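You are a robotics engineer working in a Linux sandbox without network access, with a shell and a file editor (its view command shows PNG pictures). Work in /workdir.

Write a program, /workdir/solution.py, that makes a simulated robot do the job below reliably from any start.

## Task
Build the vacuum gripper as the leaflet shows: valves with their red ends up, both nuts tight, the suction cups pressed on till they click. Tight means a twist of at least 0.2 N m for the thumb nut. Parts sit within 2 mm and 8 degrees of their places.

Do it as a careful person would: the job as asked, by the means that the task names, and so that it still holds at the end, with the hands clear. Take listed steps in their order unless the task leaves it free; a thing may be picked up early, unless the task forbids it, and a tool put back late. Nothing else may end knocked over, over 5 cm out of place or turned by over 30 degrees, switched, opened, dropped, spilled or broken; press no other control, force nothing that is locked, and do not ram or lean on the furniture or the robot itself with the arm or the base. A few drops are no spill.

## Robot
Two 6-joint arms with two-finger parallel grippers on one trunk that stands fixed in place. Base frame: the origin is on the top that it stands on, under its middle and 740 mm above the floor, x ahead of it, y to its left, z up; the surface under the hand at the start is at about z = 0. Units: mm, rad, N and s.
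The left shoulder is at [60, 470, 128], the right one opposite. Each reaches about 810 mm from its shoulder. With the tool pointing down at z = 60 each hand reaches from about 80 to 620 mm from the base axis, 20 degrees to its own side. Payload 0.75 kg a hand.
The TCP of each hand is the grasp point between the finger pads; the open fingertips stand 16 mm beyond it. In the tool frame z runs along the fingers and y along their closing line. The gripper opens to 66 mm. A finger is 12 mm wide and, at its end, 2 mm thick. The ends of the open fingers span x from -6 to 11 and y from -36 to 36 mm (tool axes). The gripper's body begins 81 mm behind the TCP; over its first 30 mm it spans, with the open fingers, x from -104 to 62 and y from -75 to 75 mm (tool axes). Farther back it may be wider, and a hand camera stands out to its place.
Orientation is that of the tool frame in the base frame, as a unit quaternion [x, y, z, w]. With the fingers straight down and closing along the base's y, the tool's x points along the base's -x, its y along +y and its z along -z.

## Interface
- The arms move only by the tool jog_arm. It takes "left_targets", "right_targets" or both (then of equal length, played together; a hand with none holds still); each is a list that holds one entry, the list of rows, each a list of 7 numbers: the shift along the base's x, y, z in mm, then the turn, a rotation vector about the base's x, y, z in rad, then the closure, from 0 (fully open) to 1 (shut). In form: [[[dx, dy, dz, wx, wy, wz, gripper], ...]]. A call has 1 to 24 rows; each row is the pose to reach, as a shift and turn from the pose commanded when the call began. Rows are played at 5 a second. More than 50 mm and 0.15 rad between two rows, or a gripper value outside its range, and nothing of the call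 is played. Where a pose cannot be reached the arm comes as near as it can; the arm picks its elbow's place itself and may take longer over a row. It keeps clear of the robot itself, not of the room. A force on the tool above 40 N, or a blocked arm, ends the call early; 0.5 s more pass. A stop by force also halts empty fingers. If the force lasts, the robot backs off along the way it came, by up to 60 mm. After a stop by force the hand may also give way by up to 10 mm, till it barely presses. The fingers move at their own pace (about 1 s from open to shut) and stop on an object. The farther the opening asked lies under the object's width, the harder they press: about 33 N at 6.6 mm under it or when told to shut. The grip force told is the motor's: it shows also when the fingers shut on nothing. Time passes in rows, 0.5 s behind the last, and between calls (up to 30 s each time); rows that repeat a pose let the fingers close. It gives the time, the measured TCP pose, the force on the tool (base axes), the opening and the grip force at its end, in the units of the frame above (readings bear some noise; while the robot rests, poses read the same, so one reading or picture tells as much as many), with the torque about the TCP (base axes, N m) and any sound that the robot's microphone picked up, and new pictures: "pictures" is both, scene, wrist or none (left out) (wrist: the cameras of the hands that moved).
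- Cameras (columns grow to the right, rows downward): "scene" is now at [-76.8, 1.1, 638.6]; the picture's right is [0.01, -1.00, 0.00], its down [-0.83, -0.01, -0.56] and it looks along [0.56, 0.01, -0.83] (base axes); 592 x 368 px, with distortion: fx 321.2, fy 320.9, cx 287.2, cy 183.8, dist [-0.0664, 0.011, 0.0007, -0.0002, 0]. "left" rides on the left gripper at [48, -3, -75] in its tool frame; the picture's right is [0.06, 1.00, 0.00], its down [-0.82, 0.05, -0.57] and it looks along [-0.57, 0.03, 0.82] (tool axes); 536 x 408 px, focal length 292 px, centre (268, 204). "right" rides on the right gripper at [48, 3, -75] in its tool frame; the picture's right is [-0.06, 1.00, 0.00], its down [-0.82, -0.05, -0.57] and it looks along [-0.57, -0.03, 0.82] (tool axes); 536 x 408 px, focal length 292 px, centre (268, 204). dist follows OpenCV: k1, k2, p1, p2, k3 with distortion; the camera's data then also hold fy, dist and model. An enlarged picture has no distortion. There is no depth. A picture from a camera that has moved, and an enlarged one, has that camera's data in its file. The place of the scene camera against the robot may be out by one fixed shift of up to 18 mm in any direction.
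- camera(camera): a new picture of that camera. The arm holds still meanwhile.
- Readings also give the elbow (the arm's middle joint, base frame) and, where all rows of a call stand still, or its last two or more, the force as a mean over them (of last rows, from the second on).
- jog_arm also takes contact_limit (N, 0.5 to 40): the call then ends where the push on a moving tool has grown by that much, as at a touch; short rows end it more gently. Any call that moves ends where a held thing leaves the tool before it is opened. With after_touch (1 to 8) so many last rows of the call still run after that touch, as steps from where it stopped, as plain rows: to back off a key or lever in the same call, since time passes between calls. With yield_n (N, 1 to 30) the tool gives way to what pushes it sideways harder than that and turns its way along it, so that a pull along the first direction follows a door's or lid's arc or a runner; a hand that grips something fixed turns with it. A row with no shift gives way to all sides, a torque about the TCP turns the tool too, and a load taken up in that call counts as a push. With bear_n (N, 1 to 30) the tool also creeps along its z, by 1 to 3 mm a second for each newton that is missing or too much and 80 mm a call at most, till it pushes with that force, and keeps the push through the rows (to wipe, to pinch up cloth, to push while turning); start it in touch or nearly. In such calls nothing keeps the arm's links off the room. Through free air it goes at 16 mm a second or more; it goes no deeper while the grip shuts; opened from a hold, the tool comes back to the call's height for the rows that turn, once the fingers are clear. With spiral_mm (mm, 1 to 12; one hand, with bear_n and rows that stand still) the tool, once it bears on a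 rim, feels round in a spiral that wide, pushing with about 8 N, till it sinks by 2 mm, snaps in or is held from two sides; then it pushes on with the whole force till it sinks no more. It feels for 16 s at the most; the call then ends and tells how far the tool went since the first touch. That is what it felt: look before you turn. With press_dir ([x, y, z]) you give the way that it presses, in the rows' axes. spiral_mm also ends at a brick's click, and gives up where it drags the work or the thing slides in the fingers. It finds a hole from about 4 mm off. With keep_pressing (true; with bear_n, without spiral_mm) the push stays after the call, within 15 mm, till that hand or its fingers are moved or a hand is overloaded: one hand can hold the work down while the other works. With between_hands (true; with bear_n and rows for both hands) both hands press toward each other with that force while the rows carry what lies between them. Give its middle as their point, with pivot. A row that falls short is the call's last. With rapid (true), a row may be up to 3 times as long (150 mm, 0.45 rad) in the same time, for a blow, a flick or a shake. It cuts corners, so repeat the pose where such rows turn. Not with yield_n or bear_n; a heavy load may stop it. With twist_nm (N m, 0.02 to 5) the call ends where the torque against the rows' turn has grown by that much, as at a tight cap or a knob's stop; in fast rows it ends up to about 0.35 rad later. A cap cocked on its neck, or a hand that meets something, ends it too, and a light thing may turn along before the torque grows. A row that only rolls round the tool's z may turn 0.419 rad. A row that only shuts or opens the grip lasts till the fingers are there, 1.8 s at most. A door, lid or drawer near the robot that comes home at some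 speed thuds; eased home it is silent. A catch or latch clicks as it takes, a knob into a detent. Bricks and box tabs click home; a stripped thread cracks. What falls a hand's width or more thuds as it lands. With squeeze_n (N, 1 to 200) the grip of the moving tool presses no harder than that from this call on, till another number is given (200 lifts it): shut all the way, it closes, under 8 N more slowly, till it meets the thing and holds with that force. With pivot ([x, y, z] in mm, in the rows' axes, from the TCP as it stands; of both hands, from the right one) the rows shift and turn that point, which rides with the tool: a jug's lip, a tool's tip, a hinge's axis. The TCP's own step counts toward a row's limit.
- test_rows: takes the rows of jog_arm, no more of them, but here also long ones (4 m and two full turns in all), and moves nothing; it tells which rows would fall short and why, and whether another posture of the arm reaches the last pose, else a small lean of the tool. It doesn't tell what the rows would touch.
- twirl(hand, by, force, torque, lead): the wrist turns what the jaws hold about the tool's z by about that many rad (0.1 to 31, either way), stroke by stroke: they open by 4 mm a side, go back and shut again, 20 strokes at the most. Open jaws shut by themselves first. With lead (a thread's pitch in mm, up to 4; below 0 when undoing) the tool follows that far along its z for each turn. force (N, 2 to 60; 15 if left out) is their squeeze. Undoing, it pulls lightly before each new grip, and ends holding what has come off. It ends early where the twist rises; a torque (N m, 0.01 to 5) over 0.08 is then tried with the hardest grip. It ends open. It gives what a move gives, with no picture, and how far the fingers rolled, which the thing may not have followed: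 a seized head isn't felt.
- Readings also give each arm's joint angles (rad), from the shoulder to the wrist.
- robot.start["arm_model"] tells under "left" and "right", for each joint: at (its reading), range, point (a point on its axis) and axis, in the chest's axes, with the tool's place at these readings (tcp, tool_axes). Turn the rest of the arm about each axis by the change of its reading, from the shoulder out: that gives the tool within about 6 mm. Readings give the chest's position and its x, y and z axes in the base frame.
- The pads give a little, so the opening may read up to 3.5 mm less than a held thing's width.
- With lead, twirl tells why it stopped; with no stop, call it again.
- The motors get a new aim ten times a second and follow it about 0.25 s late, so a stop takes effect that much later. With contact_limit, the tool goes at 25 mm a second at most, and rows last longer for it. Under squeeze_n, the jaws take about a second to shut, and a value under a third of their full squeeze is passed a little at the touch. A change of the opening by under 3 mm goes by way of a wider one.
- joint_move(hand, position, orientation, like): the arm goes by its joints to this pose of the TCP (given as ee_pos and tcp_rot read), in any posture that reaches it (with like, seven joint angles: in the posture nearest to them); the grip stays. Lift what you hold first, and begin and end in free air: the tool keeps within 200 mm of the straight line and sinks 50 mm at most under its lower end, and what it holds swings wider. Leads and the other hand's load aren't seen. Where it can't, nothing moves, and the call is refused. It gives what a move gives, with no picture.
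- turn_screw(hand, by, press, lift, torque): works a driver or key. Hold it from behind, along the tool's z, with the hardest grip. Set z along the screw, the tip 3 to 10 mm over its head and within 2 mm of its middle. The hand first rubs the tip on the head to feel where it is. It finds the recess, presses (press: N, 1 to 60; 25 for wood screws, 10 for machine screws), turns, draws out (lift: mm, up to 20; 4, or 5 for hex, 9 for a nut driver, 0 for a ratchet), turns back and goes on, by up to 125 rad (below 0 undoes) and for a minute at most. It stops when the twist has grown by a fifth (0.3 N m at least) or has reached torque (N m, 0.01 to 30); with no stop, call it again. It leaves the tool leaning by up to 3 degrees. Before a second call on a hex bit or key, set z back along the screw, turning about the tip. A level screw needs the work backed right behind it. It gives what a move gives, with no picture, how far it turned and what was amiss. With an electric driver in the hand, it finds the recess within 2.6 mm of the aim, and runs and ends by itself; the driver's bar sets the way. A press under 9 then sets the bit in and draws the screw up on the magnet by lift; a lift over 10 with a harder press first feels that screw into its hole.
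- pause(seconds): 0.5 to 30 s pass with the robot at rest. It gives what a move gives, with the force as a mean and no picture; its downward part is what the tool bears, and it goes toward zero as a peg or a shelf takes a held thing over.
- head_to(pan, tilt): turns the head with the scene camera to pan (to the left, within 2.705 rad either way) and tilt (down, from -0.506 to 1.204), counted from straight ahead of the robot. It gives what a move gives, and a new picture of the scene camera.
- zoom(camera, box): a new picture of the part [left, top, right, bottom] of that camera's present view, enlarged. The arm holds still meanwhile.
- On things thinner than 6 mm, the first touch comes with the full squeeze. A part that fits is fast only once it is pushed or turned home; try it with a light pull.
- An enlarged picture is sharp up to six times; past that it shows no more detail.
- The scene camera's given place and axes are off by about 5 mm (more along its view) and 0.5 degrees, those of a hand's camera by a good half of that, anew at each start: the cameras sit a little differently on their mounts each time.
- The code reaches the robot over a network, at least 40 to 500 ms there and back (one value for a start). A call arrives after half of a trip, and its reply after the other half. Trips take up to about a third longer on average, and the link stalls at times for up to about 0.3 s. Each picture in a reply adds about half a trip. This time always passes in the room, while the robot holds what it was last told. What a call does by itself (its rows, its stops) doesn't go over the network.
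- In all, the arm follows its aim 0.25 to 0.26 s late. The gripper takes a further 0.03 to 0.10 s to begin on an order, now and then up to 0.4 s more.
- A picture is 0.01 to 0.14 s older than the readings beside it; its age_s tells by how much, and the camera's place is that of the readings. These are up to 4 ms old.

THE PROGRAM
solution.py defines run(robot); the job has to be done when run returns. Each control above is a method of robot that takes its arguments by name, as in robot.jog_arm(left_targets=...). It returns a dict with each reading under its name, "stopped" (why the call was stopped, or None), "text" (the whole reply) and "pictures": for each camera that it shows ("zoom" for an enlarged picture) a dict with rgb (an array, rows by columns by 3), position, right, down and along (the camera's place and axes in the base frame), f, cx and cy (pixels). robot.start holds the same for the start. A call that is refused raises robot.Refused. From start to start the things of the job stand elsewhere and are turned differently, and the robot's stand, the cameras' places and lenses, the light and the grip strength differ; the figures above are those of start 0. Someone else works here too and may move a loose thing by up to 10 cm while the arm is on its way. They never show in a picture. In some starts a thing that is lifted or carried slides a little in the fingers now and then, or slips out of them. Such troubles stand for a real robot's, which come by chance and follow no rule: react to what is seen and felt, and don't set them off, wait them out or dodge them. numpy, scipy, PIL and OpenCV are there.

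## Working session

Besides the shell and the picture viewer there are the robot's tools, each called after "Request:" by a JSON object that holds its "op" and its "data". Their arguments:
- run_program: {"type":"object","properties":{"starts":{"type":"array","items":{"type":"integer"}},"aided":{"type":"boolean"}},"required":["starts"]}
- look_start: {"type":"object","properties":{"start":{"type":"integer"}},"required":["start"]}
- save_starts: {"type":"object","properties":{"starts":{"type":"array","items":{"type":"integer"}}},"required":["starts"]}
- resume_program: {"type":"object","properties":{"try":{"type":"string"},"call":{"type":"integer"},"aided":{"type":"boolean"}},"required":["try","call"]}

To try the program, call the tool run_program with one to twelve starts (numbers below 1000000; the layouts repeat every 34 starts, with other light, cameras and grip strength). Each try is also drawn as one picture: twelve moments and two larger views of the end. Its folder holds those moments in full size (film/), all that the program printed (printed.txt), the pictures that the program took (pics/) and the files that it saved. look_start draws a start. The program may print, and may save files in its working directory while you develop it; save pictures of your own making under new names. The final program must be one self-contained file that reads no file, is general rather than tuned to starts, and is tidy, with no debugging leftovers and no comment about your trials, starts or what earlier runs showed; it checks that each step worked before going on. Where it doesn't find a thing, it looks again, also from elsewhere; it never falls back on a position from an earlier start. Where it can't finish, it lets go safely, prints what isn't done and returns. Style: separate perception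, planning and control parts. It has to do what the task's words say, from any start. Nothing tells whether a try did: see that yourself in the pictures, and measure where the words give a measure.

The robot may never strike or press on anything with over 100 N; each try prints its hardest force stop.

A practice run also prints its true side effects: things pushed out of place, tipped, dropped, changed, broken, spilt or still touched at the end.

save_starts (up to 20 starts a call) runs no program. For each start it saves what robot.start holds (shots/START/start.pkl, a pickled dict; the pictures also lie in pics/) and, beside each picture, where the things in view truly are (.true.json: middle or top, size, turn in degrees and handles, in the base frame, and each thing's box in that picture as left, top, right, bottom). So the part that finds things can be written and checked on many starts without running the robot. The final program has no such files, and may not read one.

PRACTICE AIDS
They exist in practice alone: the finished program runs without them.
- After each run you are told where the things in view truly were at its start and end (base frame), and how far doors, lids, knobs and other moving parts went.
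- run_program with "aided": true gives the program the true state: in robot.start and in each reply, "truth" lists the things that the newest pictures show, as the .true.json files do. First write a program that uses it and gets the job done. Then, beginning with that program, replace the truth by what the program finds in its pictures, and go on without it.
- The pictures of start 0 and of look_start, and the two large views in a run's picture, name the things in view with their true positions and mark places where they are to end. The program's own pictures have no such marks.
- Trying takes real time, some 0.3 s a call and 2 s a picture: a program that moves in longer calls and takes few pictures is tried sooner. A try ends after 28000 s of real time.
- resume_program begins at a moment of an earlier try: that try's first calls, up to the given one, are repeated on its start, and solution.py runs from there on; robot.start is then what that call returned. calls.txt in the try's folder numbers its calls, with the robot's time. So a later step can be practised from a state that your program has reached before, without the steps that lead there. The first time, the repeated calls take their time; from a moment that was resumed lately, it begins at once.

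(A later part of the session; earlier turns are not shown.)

```bash
cd /workdir && cat src/c2_finding.py
```

```text
def stitched(tiles):
    """One picture from enlarged pictures that share a camera."""
    f = np.mean([tile.f for tile in tiles])
    low = np.min([-tile.centre / tile.f for tile in tiles], axis=0) * f
    high = np.max([(tile.size - tile.centre) / tile.f for tile in tiles], axis=0) * f
    size = tuple(int(n) for n in high - low)
    total, weight = np.zeros((size[1], size[0], 3), np.float32), np.zeros(size[::-1], np.float32)
    for tile in tiles:
        scale = f / tile.f
        warp = np.c_[scale * np.eye(2), -low - 0.5 - scale * (tile.centre - 0.5)]
        inner = cv2.distanceTransform(np.pad(np.ones(tile.size[::-1] - 2, np.uint8), 1),
                                      cv2.DIST_C, 3) ** 2
        share = cv2.warpAffine(inner, warp, size)
        total += cv2.warpAffine(tile.rgb, warp, size, flags=cv2.INTER_CUBIC) * share[..., None]
        weight += share
    axes = tiles[0].read_pose
    picture = Picture(dict(rgb=total / np.maximum(weight, 1e-6)[..., None], f=f, cx=-low[0],
                           cy=-low[1], position=axes[:3, 3], right=axes[:3, 0], down=axes[:3, 1],
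                           along=axes[:3, 2]), tiles[0].tone)
    picture.covered[weight < 1] = 1
    return picture


def edge_maps(image, shown):
    """For eight directions, how clearly an edge runs across each near each pixel."""
    gradients = [cv2.Sobel(np.log(image + 10), cv2.CV_32F, *order) / 8 for order in ((1, 0), (0, 1))]
    maps = []
    for angle in np.arange(8) * np.pi / 8:
        c, s = float(np.cos(angle)), float(np.sin(angle))
        across = np.linalg.norm(gradients[0] * c + gradients[1] * s, axis=2)
        along = np.linalg.norm(gradients[1] * c - gradients[0] * s, axis=2)
        edges = np.clip((across - along) / 0.05, 0, 1) * shown
        edges = cv2.GaussianBlur(cv2.dilate(edges, np.ones((2, 2))), (0, 0), 1.0)
        maps.append(edges - cv2.blur(edges, (15, 15)))
    return maps


def search_large(picture, kind, poses, extent, cell):
    """Slides each of the poses, which share a place, over a view from above by up to `extent`
    along x and y. Gives the poses at which edges and colour agree best with the kind."""
    level = carry(poses[0], (0, 0, min(kind.height, 10) if kind is not HOUSING else 23))[2]
    middle, slide, rim = poses[0][:2, 3], (np.array(extent) / cell).astype(int), int(150 / cell)
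    x, y = (middle[i] + cell * np.arange(-slide[i] - rim, slide[i] + rim + 1) for i in (0, 1))
    pixels = picture.pixel(np.dstack([*np.meshgrid(x, y), np.full((len(y), len(x)), level)]))
    shown = cv2.erode(picture.shows(pixels).astype(np.float32), np.ones((3, 3)))
    blur = 0.4 * cell * picture.f / length(picture.pose[:3, 3] - poses[0][:3, 3])
    maps = edge_maps(picture.sample(cv2.GaussianBlur(picture.smooth, (0, 0), blur), pixels), shown)
    spots = np.array([(*port, 12) for port in PORTS] if kind is PLATE else
                     [(x, y, 3) for x in (-100, 0, 100) for y in (-50, 50)])
    if kind.colour:
        colour = shown * picture.sample(picture.colour(kind.colour).astype(np.float32), pixels)
        maps.append(10 * (cv2.blur(colour, (5, 5)) - (kind is PLATE) * cv2.blur(colour, (17, 17))))

    def flat(points):
        return (picture.on_level(picture.pixel(points), level)[:, :2] - middle) / cell + rim

    found = []
    for pose in poses:
        points, tangents = (column[::3] for column in kind.shape.contour(picture.view_of(pose)))
        places = flat(carry(pose, points))
        run = flat(carry(pose, points + tangents)) - places
        channels = np.round(np.arctan2(run[:, 0], -run[:, 1]) / (np.pi / 8)) % 8
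        marks = np.c_[channels, places]
        if kind.colour:
            marks = np.r_[marks, np.c_[np.full(len(spots), 8), flat(carry(pose, spots))]]
        score = np.zeros(2 * slide[::-1] + 1, np.float32)
        for channel, column, row in np.round(marks).astype(int).clip(0, 2 * rim):
            score += maps[channel][row:row + score.shape[0], column:column + score.shape[1]]
        _, best, _, place = cv2.minMaxLoc(score)
        found.append((best, shifted(pose, (*(cell * (place - slide)), 0))))
    return [pose for _, pose in sorted(found, key=lambda entry: -entry[0])]


LOOSE = np.array([10, 10, 10, 0.08, 0.08, 0.08])


def find_large(picture, kind, poses, extent, cell=2.5, spread=LOOSE):
    """The best fit of the housing, gasket or plate among the results of a search."""
    reach = 4.5 * picture.f / length(picture.pose[:3, 3] - poses[0][:3, 3])
    fits = [fit_shape(picture, kind.shape, picture.view_of(pose), spread, max(reach, 4))
            for pose in search_large(picture, kind, poses, extent, cell)[:4]]
    best = max(fits, key=lambda fit: fit.matched)
    for factor in (2, 1, 3):
        if best.share < 0.88:
            again = fit_shape(picture, kind.shape, best.view, spread, max(factor * reach, 4))
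            best = max(best, again, key=lambda fit: fit.matched)
    return best


def find_anywhere(picture, kind, level):
    """Looks for the housing, gasket or plate all over the bench, then again where it is."""
    turn = 2 * np.pi if kind is HOUSING else np.pi
    poses = [upright(280, 0, level, yaw) for yaw in np.arange(0, turn, 0.06)]
    rough = search_large(picture, kind, poses, (280, 520), 3.5)[0]
    if kind is HOUSING:
        return find_near(picture, kind, rough, 15, flips=(0, np.pi))
    return find_leaning(picture, kind, rough, 15)


def find_near(picture, kind, pose, extent, flips=(0,), spread=LOOSE):
    poses = [pose @ upright(0, 0, 0, flip + yaw)
             for flip in flips for yaw in np.linspace(-0.09, 0.09, 7)]
    return find_large(picture, kind, poses, (extent, extent), spread=spread)


def find_leaning(picture, kind, pose, extent):
    """Looks near a pose for the gasket or the plate, which may lean on something."""
    best = find_near(picture, kind, pose, extent)
    toward_camera = picture.pose[:3, 3] - pose[:3, 3]
    for lean, bearing in itertools.product((0.1, 0.25, 0.45), np.arange(4) * np.pi / 2):
        if best.share < 0.88:
            leaning = pose @ pose_of(turn=lean * about_z(bearing)[:, 1])
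            sunk = max(-carry(leaning, kind.shape.corners)[:, 2].min(), 0)
            leaning = shifted(leaning, sunk * toward_camera / toward_camera[2])
            best = max(best, find_near(picture, kind, leaning, extent), key=lambda fit: fit.merit)
    return best


def is_sure(fit, least=60):
    return fit.matched >= least and fit.share > 0.7


def outlines_of(picture, shape, pose):
    return [picture.pixel(carry(pose, solid.corners)) for solid in shape.solids]


def stencil(outlines, middle, half):
    """A square picture around a pixel with the outlines filled in."""
    inside = np.zeros((2 * half + 1, 2 * half + 1), np.uint8)
    for outline in outlines:
        hull = cv2.convexHull((16 * (0.97 * (outline - middle) + half)).astype(np.int32))
        cv2.fillConvexPoly(inside, hull, 1, shift=4)
    return inside


def window(image, middle, half, border=0):
    """The square of the image around a pixel, filled with `border` beyond the image."""
    move = np.float32([[1, 0, half - int(middle[0])], [0, 1, half - int(middle[1])]])
    return cv2.warpAffine(image, move, (2 * half + 1,) * 2, flags=cv2.INTER_NEAREST,
                          borderValue=border)


def resting_poses(kind, rest):
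    """The ways in which a part rests on the level z = 0, with its middle over the origin."""
    if rest == "lying":
        leans = [about_y(kind.lying) @ about_z(spin) for spin in (0, np.pi / 2)[:len(kind.widths)]]
        yaws = np.arange(20) * np.pi / 10
    else:
        leans = [about_y(0 if rest == "upright" else np.pi)]
        yaws = [0] if kind.is_round else np.arange(12) * np.pi / 12
    for lean, yaw in itertools.product(leans, yaws):
        turn = about_z(yaw) @ lean
        x, y, _ = turn[:, 2] * kind.height / 2
        yield pose_of((-x, -y, -(kind.shape.corners @ turn[2]).min()), turn)


def marker_agreement(picture, part, marker):
    """How well the marker's colour shows where it should on a part, and nowhere else on it."""
    kind, view = part.kind, picture.view_of(part.pose)
    whole, expected, body = (picture.mask_of(*placed) for placed in (
        (kind.shape, view), (kind.marker[1], view), (kind.shape, view @ pose_of((0, 0, -3.5)))))
    if inverse(view)[2, 3] < kind.height:
        expected &= 1 - body
    x, y, width, height = cv2.boundingRect(whole)
    area = np.s_[max(y - 1, 0):y + height + 1, max(x - 1, 0):x + width + 1]
    near = np.ones((2 * int(1.5 * picture.f / view[2, 3] + 0.5) + 1,) * 2, np.uint8)
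    inner = cv2.erode(whole[area], near) & (1 - picture.covered[area])
    seen, expected = marker[area], expected[area]
    agreed = (seen & cv2.dilate(expected, near)) + (expected & cv2.dilate(seen, near))
    slack = 0.03 * inner.sum() + 1
    return float(((agreed * inner).sum() + slack) / (((seen + expected) * inner).sum() + slack))


def match_silhouette(picture, kind, rest, mask, pixel, slide, level):
    """Slides a resting pose about a pixel to where its silhouette best fills the mask."""
    middle = carry(rest, (0, 0, kind.height / 2))
    outlines = outlines_of(picture, kind.shape,
                           shifted(rest, picture.on_level(pixel, level + middle[2]) - middle))
    half = int(min(1.3 * max(abs(outline - pixel).max() for outline in outlines), 300)) + 3
    inside = stencil(outlines, pixel, half)
    around = cv2.dilate(inside, np.ones((half // 5 * 2 + 3,) * 2)) - inside
    seen = 1 - window(picture.covered, pixel, half + slide, 1).astype(np.float32)
    filled = window(mask, pixel, half + slide) * seen
    within, beside, visible = (
        cv2.matchTemplate(image, template.astype(np.float32), cv2.TM_CCORR)
        for image, template in ((filled, inside), (filled, around), (seen, inside)))
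    score = within / np.maximum(visible, 0.75 * inside.sum()) - 0.6 * beside / around.sum()
    _, value, _, place = cv2.minMaxLoc(score)
    spot = picture.on_level(np.floor(pixel) + 0.5 + place - slide, level + middle[2])
    return Part(kind, shifted(rest, spot - middle), value)


def best_silhouette(picture, kind, mask, marker, pixel, slide, level):
    """The part near a pixel in the resting pose that best explains the colours there."""
    best = Part(kind, np.eye(4), -1.0)
    for rest, doubt in (("upright", 0), ("upside down", 0.06), ("lying", 0.08)):
        if best.score > 0.9:
            break
        parts = [match_silhouette(picture, kind, pose, mask, pixel, slide, level)
                 for pose in resting_poses(kind, rest)]
        for part in sorted(parts, key=lambda part: -part.score)[:6]:
            part.score -= doubt
            if kind.marker:
                part.score -= 0.3 * (1 - marker_agreement(picture, part, marker))
            best = max(best, part, key=lambda part: part.score)
    return best


def find_small(picture, kind, level=0.0):
    """All parts of a kind that rest on the given level in the picture, the clearest first."""
    mask = picture.colour(kind.colour)
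    marker = picture.colour(kind.marker[0]) if kind.marker else None
    if kind is EJECTOR:
        mask |= marker & cv2.morphologyEx(mask, cv2.MORPH_CLOSE, np.ones((31, 31)))
    mask = cv2.morphologyEx(mask, cv2.MORPH_CLOSE, np.ones((3, 3)))
    mask = cv2.morphologyEx(mask, cv2.MORPH_OPEN, np.ones((3, 3)))
    picture = copy.copy(picture)
    _, _, blobs, centres = cv2.connectedComponentsWithStats(mask & (1 - picture.covered))
    found = []
    for (_, _, width, height, area), pixel in zip(blobs[1:], centres[1:] + 0.5):
        spot = picture.on_level(pixel, level)
        expected = (kind.widths[0] * picture.f / length(spot - picture.pose[:3, 3])) ** 2
        if not 0.3 * expected < area < 8 * expected or not -100 < spot[0] < 750:
            continue
        for _ in range(1 + int(area / expected / 0.9)):
            part = best_silhouette(picture, kind, mask, marker, pixel, max(width, height) // 2,
                                   level)
            if part.score < 0.4:
                break
            found.append(part)
            picture.cover(kind.shape, part.pose, 1)
    return sorted(found, key=lambda part: -part.score)


def fit_part(picture, kind, pose, spread, reach=6.0, frame=None):
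    """Fits a part near a pose. Gives its pose and the fit."""
    fit = fit_shape(picture, kind.shape, picture.view_of(pose), spread, reach, kind.tint,
                    kind.grain, frame)
    return picture.pose @ fit.view, fit


def refined(picture, part):
    """A resting small part, placed exactly by its edges."""
    rise, give = (2.5, 0.03) if part.is_astray else (1.5, 0.005)
    spin = 0.01 if part.kind.is_round and part.rest != "lying" else 0.2
    pose, fit = fit_part(picture, part.kind, part.pose, (3, 3, rise, give, give, spin),
                         frame=pose_of(part.pose[:3, 3]))
    show("sight " + part.kind.name, picture, (part.kind.shape, fit.view))
    trace("   refined", (pose - part.pose)[:3, 3], fit.matched, fit.visible)
    return Part(part.kind, pose if fit.share > 0.5 else part.pose, fit.share, seen_closely=True)


def find_held(picture, kind, tool, held):
    """A part's pose in the tool's frame, near `held` or slid from there between the fingers.
    None if the picture doesn't bear out any."""
    top = carry(held, (0, 0, kind.height))
    sways = (0, -0.2, 0.2) if kind.has_thin_rim else (0,)
    spread = (2, 0.4, 2.5, 0.08 if kind.has_thin_rim else 0.004, 0.08, 0.004)
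    found, to_beat = None, 0.5
    for swing, down, sway in itertools.product((0, -0.2, 0.2, -0.45, 0.45), (0, -5, 5), sways):
        slid = pose_of((0, 0, down)) @ turn_about(top, (sway, swing, 0)) @ held
        pose, fit = fit_part(picture, kind, tool @ slid, spread, 8,
                             tool @ pose_of(top + (0, 0, down)))
        if fit.share > to_beat and fit.matched > 15:
            found, to_beat = inverse(tool) @ pose, fit.share + 0.05
            best = fit  # dev
        to_beat = max(to_beat, 0.67)
        if to_beat > 0.88:
            break
    trace("   held", kind.name, *(() if found is None else (carry(found, (0, 0, kind.height)) - top, difference(found, held)[3:] * 57, best.matched, best.visible)))
    show("held " + kind.name, picture, (kind.shape, picture.view_of(tool @ (held if found is None else found))))
    return found


def bench_share(picture, spot, radius):
    """How much of a circle on the bench shows the bare bench."""
    pixels = picture.pixel(ring(spot[0], spot[1], 0, radius))
    return float(picture.sample(picture.colour("bench"), pixels[None]).mean())


def blobs_of(picture, colour, closing):
    """The convex outlines, in pixels, of the regions of a colour, the largest first."""
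    mask = picture.colour(colour) & (1 - picture.covered)
    mask = cv2.morphologyEx(mask, cv2.MORPH_OPEN, np.ones((3, 3)))
    mask = cv2.morphologyEx(mask, cv2.MORPH_CLOSE, np.ones((closing, closing)))
    outlines, _ = cv2.findContours(mask, cv2.RETR_EXTERNAL, cv2.CHAIN_APPROX_SIMPLE)
    outlines = sorted(outlines, key=cv2.contourArea, reverse=True)
    return [cv2.convexHull(outline)[:, 0] + 0.5 for outline in outlines if len(outline) > 3]


def find_prisms(picture, colour, height, least_area):
    """Upright bodies of a colour and height, such as bins and stands."""
    prisms = []
    for outline in blobs_of(picture, colour, 5):
        foot, top = (picture.on_level(outline, z)[:, :2].astype(np.float32) for z in (0, height))
        area, corners = cv2.intersectConvexConvex(foot, top)
        if least_area < area < 60000 and corners[:, 0, 0].min() > -50:
            corners = cv2.approxPolyDP(corners, 2.0, True)[:, 0]
            prisms.append(Shape(bulk=[[(x, y, z) for x, y in corners for z in (0, height)]]))
    return prisms


LEAFLET_LEAN, LEAFLET_HEIGHT, WALL_GAP, BIN_HEIGHT, STAND_HEIGHT = 0.26, 300.0, 190.0, 75.0, 14.0


def find_leaflet(picture):
    """The leaflet that leans at the back of the bench, and the wall behind it."""
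    for outline in blobs_of(picture, "white", 9)[:3]:
        foot = picture.on_level(outline, 0)
        if foot[:, 0].min() < 400 or np.ptp(foot[:, 1]) < 250:
            continue
        front = foot[foot[:, 0] < foot[:, 0].min() + 100]
        ends = front[[np.argmin(front[:, 0] + sign * front[:, 1]) for sign in (1, -1)]]
        across = ends[1] - ends[0]
        frame = upright(*ends.mean(axis=0), np.arctan2(-across[0], across[1]))
        sheet = pose_of(turn=about_y(LEAFLET_LEAN))
        return [Shape(bulk=[carry(frame @ sheet, block(5, 0, 10, length(across), 0, LEAFLET_HEIGHT))]),
                Shape(bulk=[carry(frame, block(WALL_GAP + 25, 0, 50, 1500, 0, 800))])]
    return []


def find_furniture(picture):
    """The leaflet, the wall and the bins."""
    return find_leaflet(picture) + find_prisms(picture, "red", BIN_HEIGHT, 2500)


def without(picture, parts, shapes=()):
    """The picture with parts and other shapes left out."""
    picture = copy.copy(picture)
    for part in parts:
        picture.cover(part.kind.shape, part.pose, 3)
    for shape in shapes:
        picture.cover(shape, np.eye(4), 8)
    return picture


PLATE_KNOBS = Shape(bulk=[solid.corners for solid in PLATE.shape.outlined])
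RAISED_LEVELS = (7.0, 15.0, 22.0, 31.0, 39.0, 47.0)


def find_parts(picture, kind, layout, raised=False):
    """The loose parts of a kind that the layout doesn't know yet, the clearest first.
    If `raised`, small ones may also rest on the assembly or on something else."""
    if kind not in SMALL_KINDS:
        fit = find_anywhere(picture, kind, STAND_HEIGHT)
        return [Part(kind, picture.pose @ fit.view, fit.share)] if is_sure(fit) else []
    large = [part for part in layout.built + layout.loose if part.kind not in SMALL_KINDS]
    low = [shape for shape in layout.furniture if shape.corners[:, 2].max() <= LEAFLET_HEIGHT]
    picture = without(picture, layout.exposed, low + [layout.trunk])
    room = Obstacles(layout.furniture + [layout.trunk], [])
    found = [part for part in find_small(without(picture, large), kind)
             if abs(part.middle[1]) < 580 and bench_share(picture, part.middle, 32) > 0.25
             and room.distances(part.middle[None])[0] > 6]
    if raised:
        for part in large:
            if part.kind is PLATE:
                picture.cover(PLATE_KNOBS, part.pose, 3)
        for level in (0.0,) + RAISED_LEVELS:
            found += [part for part in find_small(picture, kind, level)
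                      if abs(np.subtract(layout.levels_under(part.middle, kind), level)).min() < 4.5
                      and (level > 0 or Obstacles([], large).distances(part.middle[None])[0] < 30)]
    distinct = []
    for part in sorted(found, key=lambda part: -part.score):
        apart = [length(np.cross(other.middle - part.middle, unit(part.middle - picture.pose[:3, 3])))
                 for other in distinct]
        if min(apart, default=np.inf) > 11 and not any(map(part.is_near, layout.loose)):
            distinct.append(part)
    return distinct


def find_again(picture, part, layout):
    """A loose part as a hand's camera shows it, at or near its last place; None if it's gone."""
    kind = part.kind
    if kind not in SMALL_KINDS:
        fit = find_leaning(picture, kind, part.pose, 20)
        show("sight " + kind.name, picture, (kind.shape, fit.view))
        trace("   refined", fit.matched, fit.visible)
        return Part(kind, picture.pose @ fit.view, fit.share, True) if is_sure(fit) else None
    if part.seen_closely and part.is_astray:
        found = refined(picture, part)
        if found.score > 0.7:
            return found
    for raised, reach in ((part.is_astray, 15), (True, 130)):
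        found = [other for other in find_parts(picture, kind, layout, raised)
                 if length((other.middle - part.middle)[:2]) < reach and other.score > 0.5]
        if found:
            return refined(picture, min(found, key=lambda other: length(other.middle - part.middle)))
    show("missing " + kind.name, picture, (kind.shape, picture.view_of(part.pose)))
    return None


def find_layer(picture, kind, pose):
    """The gasket or the plate near a pose, in the scene camera's picture; None if unclear."""
    found, fit = fit_part(picture, kind, pose, (3, 3, 1.5, 0.01, 0.01, 0.02), 7)
    trace("   layer", difference(found, pose) * [1, 1, 1, 57, 57, 57], fit.matched, fit.visible)
    show("layer", picture, (kind.shape, fit.view))
    return found if fit.share > 0.6 else None


def shows_seated(picture, seat, layout):
    """Whether the picture shows a part in its seat."""
    if picture is None:
        return False
    kind, pose = seat.kind, layout.assembly @ seat.pose
    shape = copy.copy(kind.shape)
    if kind in SMALL_KINDS:
        around = layout.exposed + [Part(layout.top.kind, layout.assembly @ layout.top.pose)]
        shape.solids = shape.solids + [
            Solid(carry(inverse(pose) @ part.pose, solid.corners))
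            for part in around for solid in part.kind.shape.solids
            if part.kind is not PLATE or solid not in PLATE.shape.outlined]
    fit = fit_shape(picture, shape, picture.view_of(pose), (2, 2, 2, 0.02, 0.02, 0.02), 7,
                    kind.tint, kind.grain)
    found = picture.pose @ fit.view
    miss = difference(found, pose)
    trace("   in seat", miss * [1, 1, 1, 57, 57, 57], fit.matched, fit.visible)
    show("seated " + kind.name, picture, (shape, fit.view))
    return (fit.share > 0.55 and fit.matched > 15 and length(miss[:2]) < 4 and abs(miss[2]) < 3.5
            and length(miss[3:5]) < (0.1 if kind in SMALL_KINDS else 0.03))
```

```bash
cd /workdir && cat src/d_planning.py
```

```text
# ======================================================================================
# Planning
# ======================================================================================

FINGERS_DOWN = np.diag([-1.0, 1.0, -1.0])
LONGEST_STRETCH = 0.985     # of the straight arm
HOVER = 40.0                # of the hand over the place where it takes a part
FINGER_GAP = 7.0            # on each side of a part that the fingers come down on
RELEASE_GAP = 3.0           # on each side of a part that they let go
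SEATING_TILT = 0.62         # the most that the fingers lean on a part that goes into its seat
STEEPEST_SLANT = 0.45       # of the line along which the fingers close
TILTS = np.radians([0, 8, -8, 16, -16, 24, -24, 32, -32])
TURNING_TILTS = np.radians([40, -40, 47, -47, 75, -75, 90, -90, 135, -135, 142, -142, 180])
RESTS = ("upright", "lying", "upside down")


class Setback(Exception):
    """A step has not gone as planned."""


def tool_down(position, yaw, tilt=0.0):
    """The fingers point down and close across `yaw`; a tilt makes them point along it."""
    return pose_of(position, about_z(yaw) @ FINGERS_DOWN @ about_y(-tilt))


def surface_points(corners, spacing):
    """Points on the edges and across the faces of a convex body."""
    corners = np.asarray(corners, float)
    points = []
    for triangle in ConvexHull(corners).simplices:
        for start, end in itertools.combinations(corners[triangle], 2):
            points.append(np.linspace(start, end, int(length(end - start) / spacing) + 2))
    points = np.concatenate(points)
    return points[np.unique(np.round(points / spacing * 2), axis=0, return_index=True)[1]]


FINGER_POINTS = [surface_points(corners, 6.0) for corners in whole_fingers(0.0)]
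BODY_POINTS = np.concatenate([surface_points(corners, 20.0) for corners in HAND_BODY])


def hand_points(opening):
    aside = np.array([0, min(opening, FULL_OPENING) / 2, 0])
    return np.r_[FINGER_POINTS[0] - aside, FINGER_POINTS[1] + aside, BODY_POINTS]


def posture_cost(model, tool):
    """How awkward a pose is for an arm; infinite if the arm can't work there."""
    kinematics, joints = model.kinematics, model.joints_for(tool)
    if joints is None or joints[4] < 0.3 or (
            np.minimum(joints - kinematics.limits[:, 0], kinematics.limits[:, 1] - joints).min()
            < 0.12):
        return np.inf
    stretch = np.cos((joints[2] - kinematics.bend) / 2)
    if stretch > LONGEST_STRETCH:
        return np.inf
    return 30 * max(stretch - 0.92, 0) + 0.15 * abs(joints[5]) + 0.5 * abs(joints[3])


def remoteness(model, point):
    """A rough measure of how hard it is for an arm to work at a point."""
    return (max(length(point[:2] - model.kinematics.shoulder[:2]) - 500, 0) / 100) ** 2


@dataclass
class Hold:
    """One way to hold a part: the tool's pose in the part's frame, and the width between the
    fingers."""
    tool: np.ndarray
    width: float

    @property
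    def tilt(self):
        return np.pi - lean_of(self.tool)


def holds_for(kind, tilts, depth):
    """The fingers take a part by its top, or by its waist if they lean far."""
    for tilt, (side, width) in itertools.product(tilts, enumerate(kind.widths)):
        if abs(tilt) < SEATING_TILT:
            level = kind.height - depth + 4 * abs(np.sin(tilt))
            aside, bite = (kind is not NUT) * PAD_MIDDLE + 4 * np.sin(tilt), 0
        else:
            level, aside, bite = kind.waist, PAD_MIDDLE, min(0.25 * width, 9)
        yield Hold(tool_down((0, 0, level), np.pi / 2 * (1 - side), tilt)
                   @ pose_of((-aside, 0, bite - FINGERTIP)), width)


def like_poses(kind, pose):
    """The poses in which a part looks the same."""
    count = 24 if kind.is_round else 2
    return [pose @ upright(0, 0, 0, 2 * np.pi * k / count) for k in range(count)]


def best_stance(model, hold, poses, gap, obstacles, bound=COLLISION, roll=None):
    """The cost and the pose, among the given ones of a part, in which an arm best holds it.
    The hand must be able to rise from there, and should need to turn little from `roll`."""
    options = []
    slants = [abs(pose[2] @ hold.tool[:, 1]) for pose in poses]
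    steepest = min(min(slants, default=0) + 0.12, STEEPEST_SLANT)
    for pose, slant in zip(poses, slants):
        tool = pose @ hold.tool
        if slant < steepest and tool[2, 2] < -0.55:
            cost = posture_cost(model, shifted(tool, (0, 0, 30))) + 5 * slant
            if cost < bound:
                cost += posture_cost(model, tool)
            if cost < bound:
                turn = 0 if roll is None else abs(model.joints_for(tool)[5] - roll)
                options.append((cost + 0.2 * turn, pose))
    best, points = (bound, None), hand_points(hold.width + 2 * gap)
    for cost, pose in sorted(options, key=lambda option: option[0]):
        if cost < best[0]:
            cost += obstacles.crowding(carry(pose @ hold.tool, points))
            best = min(best, (cost, pose), key=lambda option: option[0])
    return best


@dataclass
class Stroke:
    """The wrist's roll from `first` to `last` over a stud, and the tool's pose at the first."""
    first: float
    last: float
    tool: np.ndarray


def plan_stroke(model, place, obstacles):
    """The widest free roll of the upright tool at a place; None if that is too little."""
    base = tool_down(place, 0.0)
    joints = model.joints_for(base)
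    if joints is None:
        return None
    points, run, widest = hand_points(NUT.widths[0] + 12), [], []
    for roll in np.linspace(-2.4, 2.4, 25):
        tool = base @ upright(0, 0, 0, roll - joints[5])
        free = (posture_cost(model, shifted(tool, (0, 0, 25))) < np.inf
                and obstacles.gaps(carry(tool, points)).min() > 5)
        run = run + [(roll, tool)] if free else []
        widest = max(widest, run, key=len)
    return Stroke(widest[0][0], widest[-1][0], widest[0][1]) if len(widest) > 8 else None


def nut_grip(layout, seat):
    """Where the grasp point stays while the fingers run a nut down its stud."""
    return carry(layout.assembly @ seat.pose, (0, 0, 11 + FINGERTIP))


def seated_poses(model, hold, layout, seat):
    """The poses in which an arm can bring a part to its seat in a given hold."""
    pose = layout.assembly @ seat.pose
    if seat.kind is not NUT:
        return like_poses(seat.kind, pose) if hold.tilt < SEATING_TILT else []
    if hold.tilt > 0.06 or length(hold.tool[:2, 3]) > 2.5:
        return []
    stroke = plan_stroke(model, nut_grip(layout, seat), layout.obstacles())
    if stroke is None:
        return []
    return [pose @ upright(0, 0, 0, yaw_of(stroke.tool) - yaw_of(pose @ hold.tool))]


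def free_spots(models, layout, part, seat, count=4):
    """Open places on the bench near a part, within easy reach of the arm next to its seat."""
    spots = np.array([(x, y, 10.0) for x in range(90, 520, 25) for y in range(-400, 401, 25)])
    giver, taker = (min(models.values(), key=lambda model: length(model.kinematics.shoulder - point))
                    for point in (part.middle, (layout.assembly @ seat.pose)[:3, 3]))
    room = layout.obstacles(part).distances(spots)
    costs = [-min(free, 80) / 25 + COLLISION * (free < 35) + length(spot - part.middle) / 250
             + remoteness(giver, spot) + 8 * remoteness(taker, spot)
             for spot, free in zip(spots, room)]
    chosen = []
    for index in np.argsort(costs):
        spot = spots[index] * (1, 1, 0)
        if len(chosen) < count and all(length(spot - other) > 50 for other in chosen) and (
                posture_cost(taker, tool_down(spot + 80 * UP, 0.0)) < np.inf):
            chosen.append(spot)
    return chosen


def bench_poses(model, _, kind, rest, spots):
    """The poses in which to put a part down. A lying one must be easy to set up from there."""
    poses = [shifted(pose, spot) for spot in spots for pose in resting_poses(kind, rest)]
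    if rest == "lying":
        poses = [pose for pose in poses if posture_cost(model, tool_down(
            pose[:3, 3] + 15 * UP, np.arctan2(-pose[1, 2], -pose[0, 2]), 0.87)) < 1.5]
    return [like for pose in poses for like in like_poses(kind, pose)]


def destinations(models, layout, part, seat):
    """Where a part may go next, best first: to its seat, or to the bench for a new hold.
    Each is a function that gives the part's poses there for an arm and a hold."""
    yield partial(seated_poses, layout=layout, seat=seat)
    if part.kind in SMALL_KINDS:
        spots = free_spots(models, layout, part, seat)
        for rest in RESTS:
            yield partial(bench_poses, kind=part.kind, rest=rest, spots=spots)


@dataclass
class Pickup:
    """How an arm takes a part, which it sees as having the pose `source`, for a seat."""
    arm: str
    part: Part
    source: np.ndarray
    hold: Hold
    seat: Seat


def plan_pickup(models, layout, part, seat):
    """The best way to take a part on toward its seat; None if there is none."""
    kind, obstacles = part.kind, layout.obstacles(part)
    sources = like_poses(kind, part.pose)
    depth = kind.grip_depth if kind is not GASKET else min(kind.grip_depth, part.middle[2] + 1)
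    stances = []
    for hold in holds_for(kind, TILTS if part.rest == "upright" else np.r_[TILTS, TURNING_TILTS],
                          depth):
        for name, model in models.items():
            cost, source = best_stance(model, hold, sources, FINGER_GAP, obstacles)
            if source is not None:
                lean = max(np.pi - lean_of(source @ hold.tool), min(hold.tilt, SEATING_TILT))
                stances.append((cost + 5 * lean, Pickup(name, part, source, hold, seat)))
    stances.sort(key=lambda stance: stance[0])
    for targets in destinations(models, layout, part, seat):
        bound, best = COLLISION, None
        for cost, pickup in stances:
            if cost < bound:
                model = models[pickup.arm]
                placing, target = best_stance(
                    model, pickup.hold, targets(model, pickup.hold), RELEASE_GAP, obstacles,
                    bound - cost, model.joints_for(pickup.source @ pickup.hold.tool)[5])
                if target is not None:
                    bound, best = cost + placing, pickup
        if best is not None:
            return best
    return None


def plan_next_pickup(models, layout, kind):
    """Shares out the loose parts of a kind among their open seats, and plans for the first pair.
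    Parts that rest on the assembly come first, then the pairs that need the longest reach."""
    parts, seats = [part for part in layout.loose if part.kind is kind], layout.open_seats(kind)
    places = [(layout.assembly @ seat.pose)[:3, 3] for seat in seats]
    effort = np.array([[min(remoteness(model, part.middle) + remoteness(model, place)
                            for model in models.values()) for place in places] for part in parts])
    blocks = 100 * np.array([[length((part.middle - place)[:2]) < 25 for place in places]
                             for part in parts])
    pairs = zip(*linear_sum_assignment(effort - blocks))
    for row, column in sorted(pairs, key=lambda pair: -(effort + blocks)[pair]):
        pickup = plan_pickup(models, layout, parts[row], seats[column])
        if pickup is not None:
            return pickup
    raise Setback(f"no hand can take the {kind.name} where it is")


@dataclass
class Load:
    """A part in a hand."""
    part: Part              # as it lay before it was taken
    seat: Seat
    taken_at: np.ndarray    # the tool's pose
    held: np.ndarray        # its pose in the tool's frame
    width: float
    opening: float          # as read when it was taken
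    tries: int = 0
    may_seat: bool = True   # otherwise it is to be put down again

    @property
    def hold(self):
        return Hold(inverse(self.held), self.width)


def plan_placing(models, arm, layout, load, roll):
    """Where an arm puts its load: whether in its seat, and in what pose.
    If there is no better place, the hand goes back to where it took the part."""
    obstacles, part, hold = layout.obstacles(), load.part, load.hold
    for rank, targets in enumerate(destinations(models, layout, part, load.seat)):
        if rank > 0 or load.may_seat:
            _, target = best_stance(models[arm], hold, targets(models[arm], hold), RELEASE_GAP,
                                    obstacles, roll=roll)
            if target is not None:
                return rank == 0, target
    poses = part.pose, load.taken_at @ load.held
    was, would_be = (carry(pose, part.kind.shape.corners)[:, 2].min() for pose in poses)
    return False, shifted(poses[1], (was - would_be) * UP)


def plan_view(models, layout, point, height):
    """The arm and the tool's pose with which to look down on a point."""
    best, obstacles = (COLLISION, None, None), layout.obstacles()
    poses = [upright(*point[:2], height, yaw) for yaw in np.arange(12) * np.pi / 6]
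    for tilt, (name, model) in itertools.product(TILTS[TILTS >= 0], models.items()):
        hold = Hold(tool_down((0, 0, 0), 0, tilt) @ pose_of((0.3 * height, 0, 0)), FULL_OPENING)
        cost, pose = best_stance(model, hold, poses, 0, obstacles, best[0] - 5 * tilt)
        if pose is not None:
            best = (cost + 5 * tilt, name, pose @ hold.tool)
    return best[1:]


def within_reach(model, tool):
    """The joints for a pose, drawn in toward the shoulder as far as the arm's length needs."""
    inward = unit((model.kinematics.shoulder - tool[:3, 3]) * (1, 1, 0))
    for distance in range(0, 400, 4):
        joints = model.joints_for(shifted(tool, distance * inward))
        if joints is not None and np.cos((joints[2] - model.kinematics.bend) / 2) < 0.993:
            return joints
    raise Setback("a pose lies beyond the arm's reach")


def straight_path(model, start, goal, step, turn_step=0.1):
    """Joints along a straight line of the tool."""
    change = difference(goal, start)
    count = int(max(length(change[:3]) / step, length(change[3:]) / turn_step)) + 1
    return [within_reach(model, between(start, goal, k / count)) for k in range(1, count + 1)]


def plan_route(model, joints, goal, points, obstacles, step):
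    """Joints along a way that rises, crosses over everything and comes down on the goal.
    `points` lie on the hand and on what it holds."""
    start = model.tool(joints)
    hangs = max(pose[2, 3] - carry(pose, points)[:, 2].min() for pose in (start, goal))
    best = (-np.inf, None)
    for level, draw_in in itertools.product((60, 80, 105, 150), (0, 60, 140)):
        tops = [shifted(pose, (0, 0, max(level + hangs - pose[2, 3], 0))) for pose in (start, goal)]
        first, last = (within_reach(model, top) for top in tops)
        count = int(max(length(tops[1][:3, 3] - tops[0][:3, 3]) / step * 1.2,
                        abs(last - first).max() / 0.1)) + 1
        across = []
        for share in np.linspace(0, 1, count + 1):
            pose = model.tool(first + share * (last - first))
            inward = unit((model.kinematics.shoulder - pose[:3, 3]) * (1, 1, 0))
            pose[:3, 3] += draw_in * np.sin(np.pi * share) * inward
            pose[2, 3] = tops[0][2, 3] + share * (tops[1][2, 3] - tops[0][2, 3])
            across.append(pose)
        room = min(obstacles.gaps(carry(pose, points)).min() for pose in across)
        if room > best[0] + 1:
            best = (room, tops, across)
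        if room >= 17:
            break
    _, tops, across = best
    return (straight_path(model, start, tops[0], step)
            + [within_reach(model, pose) for pose in across]
            + [within_reach(model, tops[1])] + straight_path(model, tops[1], goal, 0.6 * step))
```

```bash
cd /workdir && cat src/e_control.py
```

```text
# ======================================================================================
# Control
# ======================================================================================

class Arm:
    """Moves one arm to true poses, making up for the friction and the sag of its joints."""
    MOST_ROWS = 24

    def __init__(self, robot, name):
        self.robot, self.name = robot, name
        start = robot.start
        self.kinematics = Kinematics(start["arm_model"][name], np.array(start[f"{name}_ee_pos"]))
        self.clicked = False
        self.read(start)
        self.command = self.kinematics.forward(self.joints)
        picture = Picture(start["pictures"][name])
        self.tone = picture.tone
        self.model = ArmModel(self.kinematics, inverse(self.command) @ picture.read_pose)
        self.slack = np.zeros(6)    # -1 to 1: how far each joint's friction is wound up
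        self.closure = 0.0
        self.load = None
        self.parked = False

    def read(self, reply):
        joints = self.kinematics.from_reading(reply[f"{self.name}_joint angles"])
        jacobian = self.kinematics.jacobian(joints)[:3]
        miss = reply[f"{self.name}_ee_pos"] - self.kinematics.forward(joints)[:3, 3]
        self.joints = joints + jacobian.T @ np.linalg.solve(jacobian @ jacobian.T + 1e5 * np.eye(3),
                                                            miss)
        self.opening = reply[f"{self.name}_gripper_width"]
        self.push = reply[f"{self.name}_ft_force"][2]
        self.twist = -self.kinematics.forward(joints)[:3, 2] @ reply[f"{self.name}_moment"]
        self.clicked |= any(line.startswith("heard") and ("snap" in line or "click" in line)
                            for line in reply.get("text", "").splitlines())
        self.reply = reply  # dev

    @property
    def tool(self):
        return self.model.tool(self.joints)

    def _sag_and_play(self, joints):
        load = self.kinematics.weight_torques(joints)
        return (-0.0022 * load * (0, 1, 1, 0, 0, 0),
                np.array([0.002, 0.004 + 0.0014 * abs(load[1]), 0.008, 0.0023, 0.003, 0.0023]))

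    def _aim(self, joints, slack):
        """The pose to command so that the joints come to rest at the given readings."""
        sag, play = self._sag_and_play(joints)
        return joints + sag + play * slack

    def jog(self, rows, **options):
        """Plays rows of shifts and turns from the commanded pose. Tells why it was stopped."""
        targets = [[*map(float, row), self.closure] for row in rows]
        reply = self.robot.jog_arm(**{f"{self.name}_targets": [targets]}, **options)
        self.read(reply)
        self.command = pose_of(self.command[:3, 3] + rows[-1][:3],
                               pose_of(turn=rows[-1][3:])[:3, :3] @ self.command[:3, :3])
        if reply["stopped"]:
            self.command, self.slack = self.kinematics.forward(self.joints), np.zeros(6)
        return reply["stopped"]

    def follow(self, path):
        """Goes along a list of joint readings."""
        aim = self._aim(self.joints, self.slack)
        self.command, self.parked = self.kinematics.forward(aim), False
        aims, joints, slack = [], self.joints, self.slack
        for point in path:
            slack = np.clip(slack + (point - joints) / 0.001, -1, 1)
            goal = self._aim(point, slack)
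            step = difference(self.kinematics.forward(goal), self.kinematics.forward(aim))
            count = int(max(length(step[:3]) / 46, length(step[3:]) / 0.125)) + 1
            aims += list(np.linspace(aim, goal, count + 1)[1:])
            aim, joints = goal, point
        for batch in np.array_split(aims, -(-len(aims) // self.MOST_ROWS)):
            stopped = self.jog([difference(self.kinematics.forward(aim), self.command)
                                for aim in batch])
            if stopped:
                raise Setback(f"the {self.name} arm was stopped: {stopped}")
        sag, play = self._sag_and_play(self.joints)
        self.slack = np.clip(0.5 * slack + 0.5 * (aim - sag - self.joints) / play, -1, 1)

    def move(self, goal, step=15.0):
        """Goes straight to a pose of the tool, by `step` mm a row."""
        self.follow(straight_path(self.model, self.tool, goal, step))

    def rise(self, height, step=15.0):
        self.move(shifted(self.tool, height * UP), step)

    def height_over(self, goal):
        return self.tool[2, 3] - goal[2, 3]

    def settle(self, goal, sideways=0.7, upward=1.5):
        """Corrects the tool's pose until it is near enough to the goal."""
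        for _ in range(5):
            miss = difference(self.tool, goal)
            if length(miss[:2]) < sideways and abs(miss[2]) < upward and length(miss[3:]) < 0.008:
                break
            self.move(goal, 8.0)

    def lower(self, goal, lowest, force, step=3.0):
        """Goes down over a pose in short moves, until it is `lowest` above it, something clicks,
        the fingers move or something holds it up against the force. Gives the height left."""
        self.clicked, stalls, opening = False, 0, self.opening
        height = self.height_over(goal)
        while (height > lowest and not self.clicked and abs(self.opening - opening) < 1.5
               and stalls < (1 if self.push > force else 5)):
            aim = max(height - step, lowest - 1.5)
            self.move(shifted(goal, aim * UP), step)
            stalls = stalls + 1 if self.height_over(goal) > (height + aim) / 2 else 0
            height = self.height_over(goal)
            trace("     lower", difference(self.tool, goal)[:3], self.reply[self.name + "_ft_force"], self.opening, stalls)
        return height

    def roll(self, angle, place, **options):
        """Rolls the hand fast about its own axis while it makes for a place. That shakes the
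        joints free of their friction. Tells why it was stopped."""
        shift = self._resting_command() + place - self.tool[:3, 3] - self.command[:3, 3]
        count = int(abs(angle) / 0.4) + 1
        row = np.r_[shift, angle * self.command[:3, 2]]
        stopped = self.jog([row * k / count for k in range(1, count + 1)], **options)
        self.slack = np.zeros(6)
        if self.closure < 1 and not stopped:
            self.command[:3, 3] = self._resting_command()
        return stopped

    def _resting_command(self):
        return self.kinematics.forward(self._aim(self.joints, 0))[:3, 3]

    def set_opening(self, opening):
        """The fingers go to this opening with the next move."""
        self.closure = float(np.clip(1 - opening / FULL_OPENING, 0, 1))

    def open_to(self, opening):
        self.set_opening(opening)
        self.jog([np.zeros(6)])

    def grip(self, force, width):
        """Shuts the fingers. Tells whether they have met something of the given width."""
        self.closure = 1.0
        self.jog([np.zeros(6)], squeeze_n=float(force))
        return -4.5 < self.opening - width < 2.0

    def look(self):
        """A picture of the hand's camera, with the fingers left out."""
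        picture = Picture(self.robot.camera(camera=self.name)["pictures"][self.name], self.tone)
        picture.pose = self.model.camera(self.joints)
        picture.cover(Shape(whole_fingers(self.opening + 1)), self.tool,
                      22 if self.model.fingers_at is None else 4)
        return picture

    def hide_in(self, picture):
        """Leaves the arm out of a picture of another camera."""
        picture.cover(Shape(bulk=(*whole_fingers(self.opening), *HAND_BODY)), self.tool, 8)
        _, _, points = self.kinematics.links(self.joints)
        cube = block(0, 0, 80, 80, -40, 40)
        picture.cover(Shape(bulk=[np.r_[cube + points[k], cube + points[k + 1]] for k in (1, 2)]),
                      np.eye(4))


class Cell:
    """Takes the arms about the bench, and keeps the layout up to date with the cameras."""
    PARKING = 245.0, 0.2, 280.0     # of each hand: distance from its shoulder, bearing, height
    HEAD_POSES = (0.0, 1.0), (0.25, 0.95), (-0.25, 0.95)
    CALIBRATION_VIEWS = ((0, 0.45, 130), (-1.5, 0.1, 110), (0, 0, 90), (1.5, 0, 90),
                         (0.7, -0.3, 110))      # yaw, tilt and distance from the housing

    def __init__(self, robot):
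        self.robot = robot
        self.arms = {name: Arm(robot, name) for name in ("left", "right")}
        self.models = {name: arm.model for name, arm in self.arms.items()}
        self.layout = Layout(trunk_shape([arm.kinematics.shoulder for arm in self.arms.values()]))
        self.head_poses = list(self.HEAD_POSES)
        self.scene = None
        self.scene_correction = None
        self.mistaken = []      # sightings that a close look has not borne out

    # ---- moving about

    def travel(self, arm, goal):
        """Takes a hand to a pose, over everything in between, with the other one out of the way."""
        for other in self.arms.values():
            if other is not arm:
                self.park(other)
        change = difference(goal, arm.tool)
        if length(change[:2]) < 12 and length(change[3:]) < 0.15:
            arm.move(goal)
        else:
            self._cross(arm, goal)

    def park(self, arm):
        if not arm.parked:
            distance, bearing, height = self.PARKING
            x, y, _ = arm.kinematics.shoulder
            bearing *= -np.sign(y)
            self._cross(arm, tool_down((x + distance * np.cos(bearing),
                                        y + distance * np.sin(bearing), height), bearing))
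            arm.parked = True

    def _cross(self, arm, goal):
        points, step = hand_points(max(arm.opening, FULL_OPENING * (1 - arm.closure))), 40.0
        if arm.load:
            kind = arm.load.part.kind
            corners = kind.shape.corners[ConvexHull(kind.shape.corners).vertices]
            points = np.r_[points, carry(arm.load.held, surface_points(corners, 12.0))]
            step = 40.0 if kind in SMALL_KINDS else 25.0
        arm.follow(plan_route(arm.model, arm.joints, goal, points, self.layout.obstacles(), step))

    def view_of(self, point, height):
        """A hand camera's picture of a point from above; None if no hand gets there."""
        name, pose = plan_view(self.models, self.layout, point, height)
        if name is None:
            return None
        self.arms[name].set_opening(FULL_OPENING)
        self.travel(self.arms[name], pose)
        return self.arms[name].look()

    # ---- the scene camera

    def _zoom(self, box):
        box = np.clip(box, 0, np.tile(self.scene.size, 2))
        reply = self.robot.zoom(camera="scene", box=box.tolist())
        return Picture(reply["pictures"]["zoom"], self.scene.tone)

    def _placed(self, picture):
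        if self.scene_correction is not None:
            picture.pose = self.scene_correction @ picture.read_pose
        for arm in self.arms.values():
            arm.hide_in(picture)
        return picture

    def overview(self):
        """An enlarged picture of the whole bench, with the arms out of the way."""
        for arm in self.arms.values():
            self.park(arm)
        size = np.tile(self.scene.size, 2)
        return self._placed(stitched([self._zoom(size * (x, y, x + 0.44, y + 0.44))
                                      for x in (0.07, 0.47) for y in (0.13, 0.52)]))

    def close_up(self):
        """An enlarged picture of the assembly."""
        pixels = self.scene.pixel(carry(self.layout.assembly, block(0, 0, 270, 150, 0, 70)))
        return self._placed(self._zoom(np.r_[pixels.min(axis=0), pixels.max(axis=0)]))

    # ---- getting started

    def calibrate(self):
        """Shows the housing to all cameras, to learn where the hands and the cameras truly are.
        Gives an overview."""
        layout = self.layout
        pan, tilt = self.head_poses[0]
        self.head_poses.append(self.head_poses.pop(0))
        self.scene = Picture(self.robot.head_to(pan=pan, tilt=tilt)["pictures"]["scene"])
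        picture = self.overview()
        first = find_anywhere(picture, HOUSING, 0.0)
        if not is_sure(first):
            raise Setback("the housing isn't in view")
        layout.assembly = levelled(picture.pose @ first.view)
        layout.furniture = find_furniture(picture)
        self._calibrate_arms()
        picture = self.overview()
        pose = upright(*(picture.pose @ first.view)[:3, 3], yaw_of(layout.assembly))
        _, fit = fit_part(picture, HOUSING, pose, (12, 12, 12, 0.009, 0.009, 0.009), 8)
        trace("scene", difference(fit.view, first.view) * [1, 1, 1, 57, 57, 57], fit.matched, fit.visible)
        if not is_sure(fit) or length(difference(fit.view, first.view)[:2]) > 4:
            raise Setback("the housing has been moved")
        self.scene_correction = layout.assembly @ inverse(fit.view) @ inverse(picture.read_pose)
        for view in (picture, self.scene):
            view.pose = self.scene_correction @ view.read_pose
        return picture

    def _calibrate_arms(self):
        layout, shots = self.layout, []
        middle = carry(layout.assembly, (0, 0, RIM_LEVEL))
        for arm in self.arms.values():
            outward = middle - arm.kinematics.shoulder
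            for yaw, tilt, distance in self.CALIBRATION_VIEWS:
                pose = tool_down(middle, np.arctan2(outward[1], outward[0]) + yaw, tilt)
                self.travel(arm, pose @ pose_of((0, 0, -distance)))
                shots.append((arm, arm.joints, arm.look()))
        for extent in (60, 15):
            sightings = []
            for arm, joints, picture in shots:
                picture.pose = arm.model.camera(joints)
                fit = find_near(picture, HOUSING, layout.assembly, extent)
                if is_sure(fit, 150):
                    sightings.append((arm.model, joints, fit))
            layout.assembly = calibrate(list(self.models.values()), sightings, layout.assembly)
        for arm in self.arms.values():
            spots = [find_fingers(picture, arm.model, FULL_OPENING)
                     for owner, _, picture in shots if owner is arm]
            spots = [spot for spot in spots if spot is not None]
            if not spots or sum(model is arm.model for model, _, _ in sightings) < 4:
                raise Setback(f"the {arm.name} hand's camera doesn't see clearly")
            arm.model.fingers_at = np.median(spots, axis=0)
            trace("errors", len(sightings), arm.model.errors * arm.model.LIKELY * np.r_[[57] * 6, [1e3] * 4, 1, 1, 1, [57] * 3], arm.model.finger_shift)

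    # ---- finding things

    def survey(self):
        """Takes stock of the bench with the scene camera."""
        layout = self.layout
        picture = self.calibrate() if self.scene_correction is None else self.overview()
        layout.furniture, layout.loose = find_furniture(picture), []
        self._take_stock(picture, (GASKET, PLATE))
        self._find_assembly(without(picture, layout.loose + layout.exposed))
        self._take_stock(picture, SMALL_KINDS)
        layout.stands = find_prisms(without(picture, layout.built + layout.loose, layout.furniture),
                                    "wood", STAND_HEIGHT, 1500)
        trace("survey", " ".join("%s%s%d" % (p.kind.name[:3], "" if p.rest == "upright" else "(" + p.rest + ")", 100 * p.score) for p in layout.loose), len(layout.stands), len(layout.furniture))
        show("survey", picture, *[(p.kind.shape, picture.view_of(p.pose)) for p in layout.loose + layout.built])

    def _take_stock(self, picture, kinds):
        layout = self.layout
        carried = [arm.load.part.kind for arm in self.arms.values() if arm.load]
        for kind in kinds:
            count = len(layout.open_seats(kind)) - carried.count(kind)
            found = find_parts(picture, kind, layout) if count else []
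            if len(found) < count and kind in SMALL_KINDS:
                found = find_parts(picture, kind, layout, raised=True)
            layout.loose += self._credible(found)[:count]

    def _credible(self, parts):
        return [part for part in parts
                if part.score > 0.75 or not any(map(part.is_near, self.mistaken))]

    def _find_assembly(self, picture):
        layout, top = self.layout, self.layout.top
        if any(length((part.pose - layout.assembly)[:2, 3]) < 90 for part in layout.loose):
            return
        fit = find_near(picture, top.kind, layout.assembly @ top.pose, 15)
        if not is_sure(fit):
            fit = find_anywhere(picture, top.kind, top.pose[2, 3])
        if not is_sure(fit):
            raise Setback("the assembly isn't in view")
        pose = levelled(picture.pose @ fit.view)
        if top.kind is not HOUSING and abs(wrap(yaw_of(pose) - yaw_of(layout.assembly))) > np.pi / 2:
            pose = pose @ upright(0, 0, 0, np.pi)
        layout.assembly = pose

    def locate_assembly(self, picture, point):
        """Brings the assembly's pose up to date. Gives how far the picture shows a point on it
        to be from where it was expected."""
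        layout, top = self.layout, self.layout.top
        picture = without(picture, layout.exposed)
        expected = layout.assembly @ top.pose
        pose, fit = fit_part(picture, top.kind, expected, (2, 2, 2, 0.008, 0.008, 0.012), 9)
        if fit.share < 0.8:
            other = find_near(picture, top.kind, expected, 15, spread=(4, 4, 2, 0.008, 0.008, 0.03))
            if other.matched > fit.matched:
                pose, fit = picture.pose @ other.view, other
        shift = carry(pose @ inverse(expected), point) - point
        trace("   assembly", shift, round(57 * wrap(yaw_of(pose) - yaw_of(expected)), 2), fit.matched, fit.visible)
        show("assembly", picture, (top.kind.shape, fit.view))
        if fit.share < 0.55:
            raise Setback("the assembly isn't where it was")
        turn = turn_about(point, wrap(yaw_of(pose) - yaw_of(expected)) * UP)
        layout.assembly = shifted(turn @ layout.assembly, shift * (1, 1, 0))
        return shift

    def inspect(self, part, picture):
        """Brings the pose of a loose part up to date from a hand camera's picture."""
        layout = self.layout
        layout.loose.remove(part)
        found = picture and find_again(picture, part, layout)
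        if not found:
            self.mistaken.append(part)
            raise Setback(f"a {part.kind.name} isn't where it was seen")
        layout.loose.append(found)
        return found

    def search(self, kind, near):
        """Looks for a kind of part with the hands' cameras, outward from a point."""
        spots = [np.array((x, y)) for x in (130, 320, 500) for y in (-400, -200, 0, 200, 400)]
        spots.sort(key=lambda spot: length(spot - near[:2]))
        for spot in [near, self.layout.assembly[:3, 3]] + spots:
            picture = self.view_of(spot, 150.0)
            found = find_parts(picture, kind, self.layout, raised=True) if picture else []
            found = [part for part in self._credible(found) if part.score > 0.55]
            if found:
                self.layout.loose.append(found[0])
                return
        raise Setback(f"a {kind.name} is nowhere to be seen")
```

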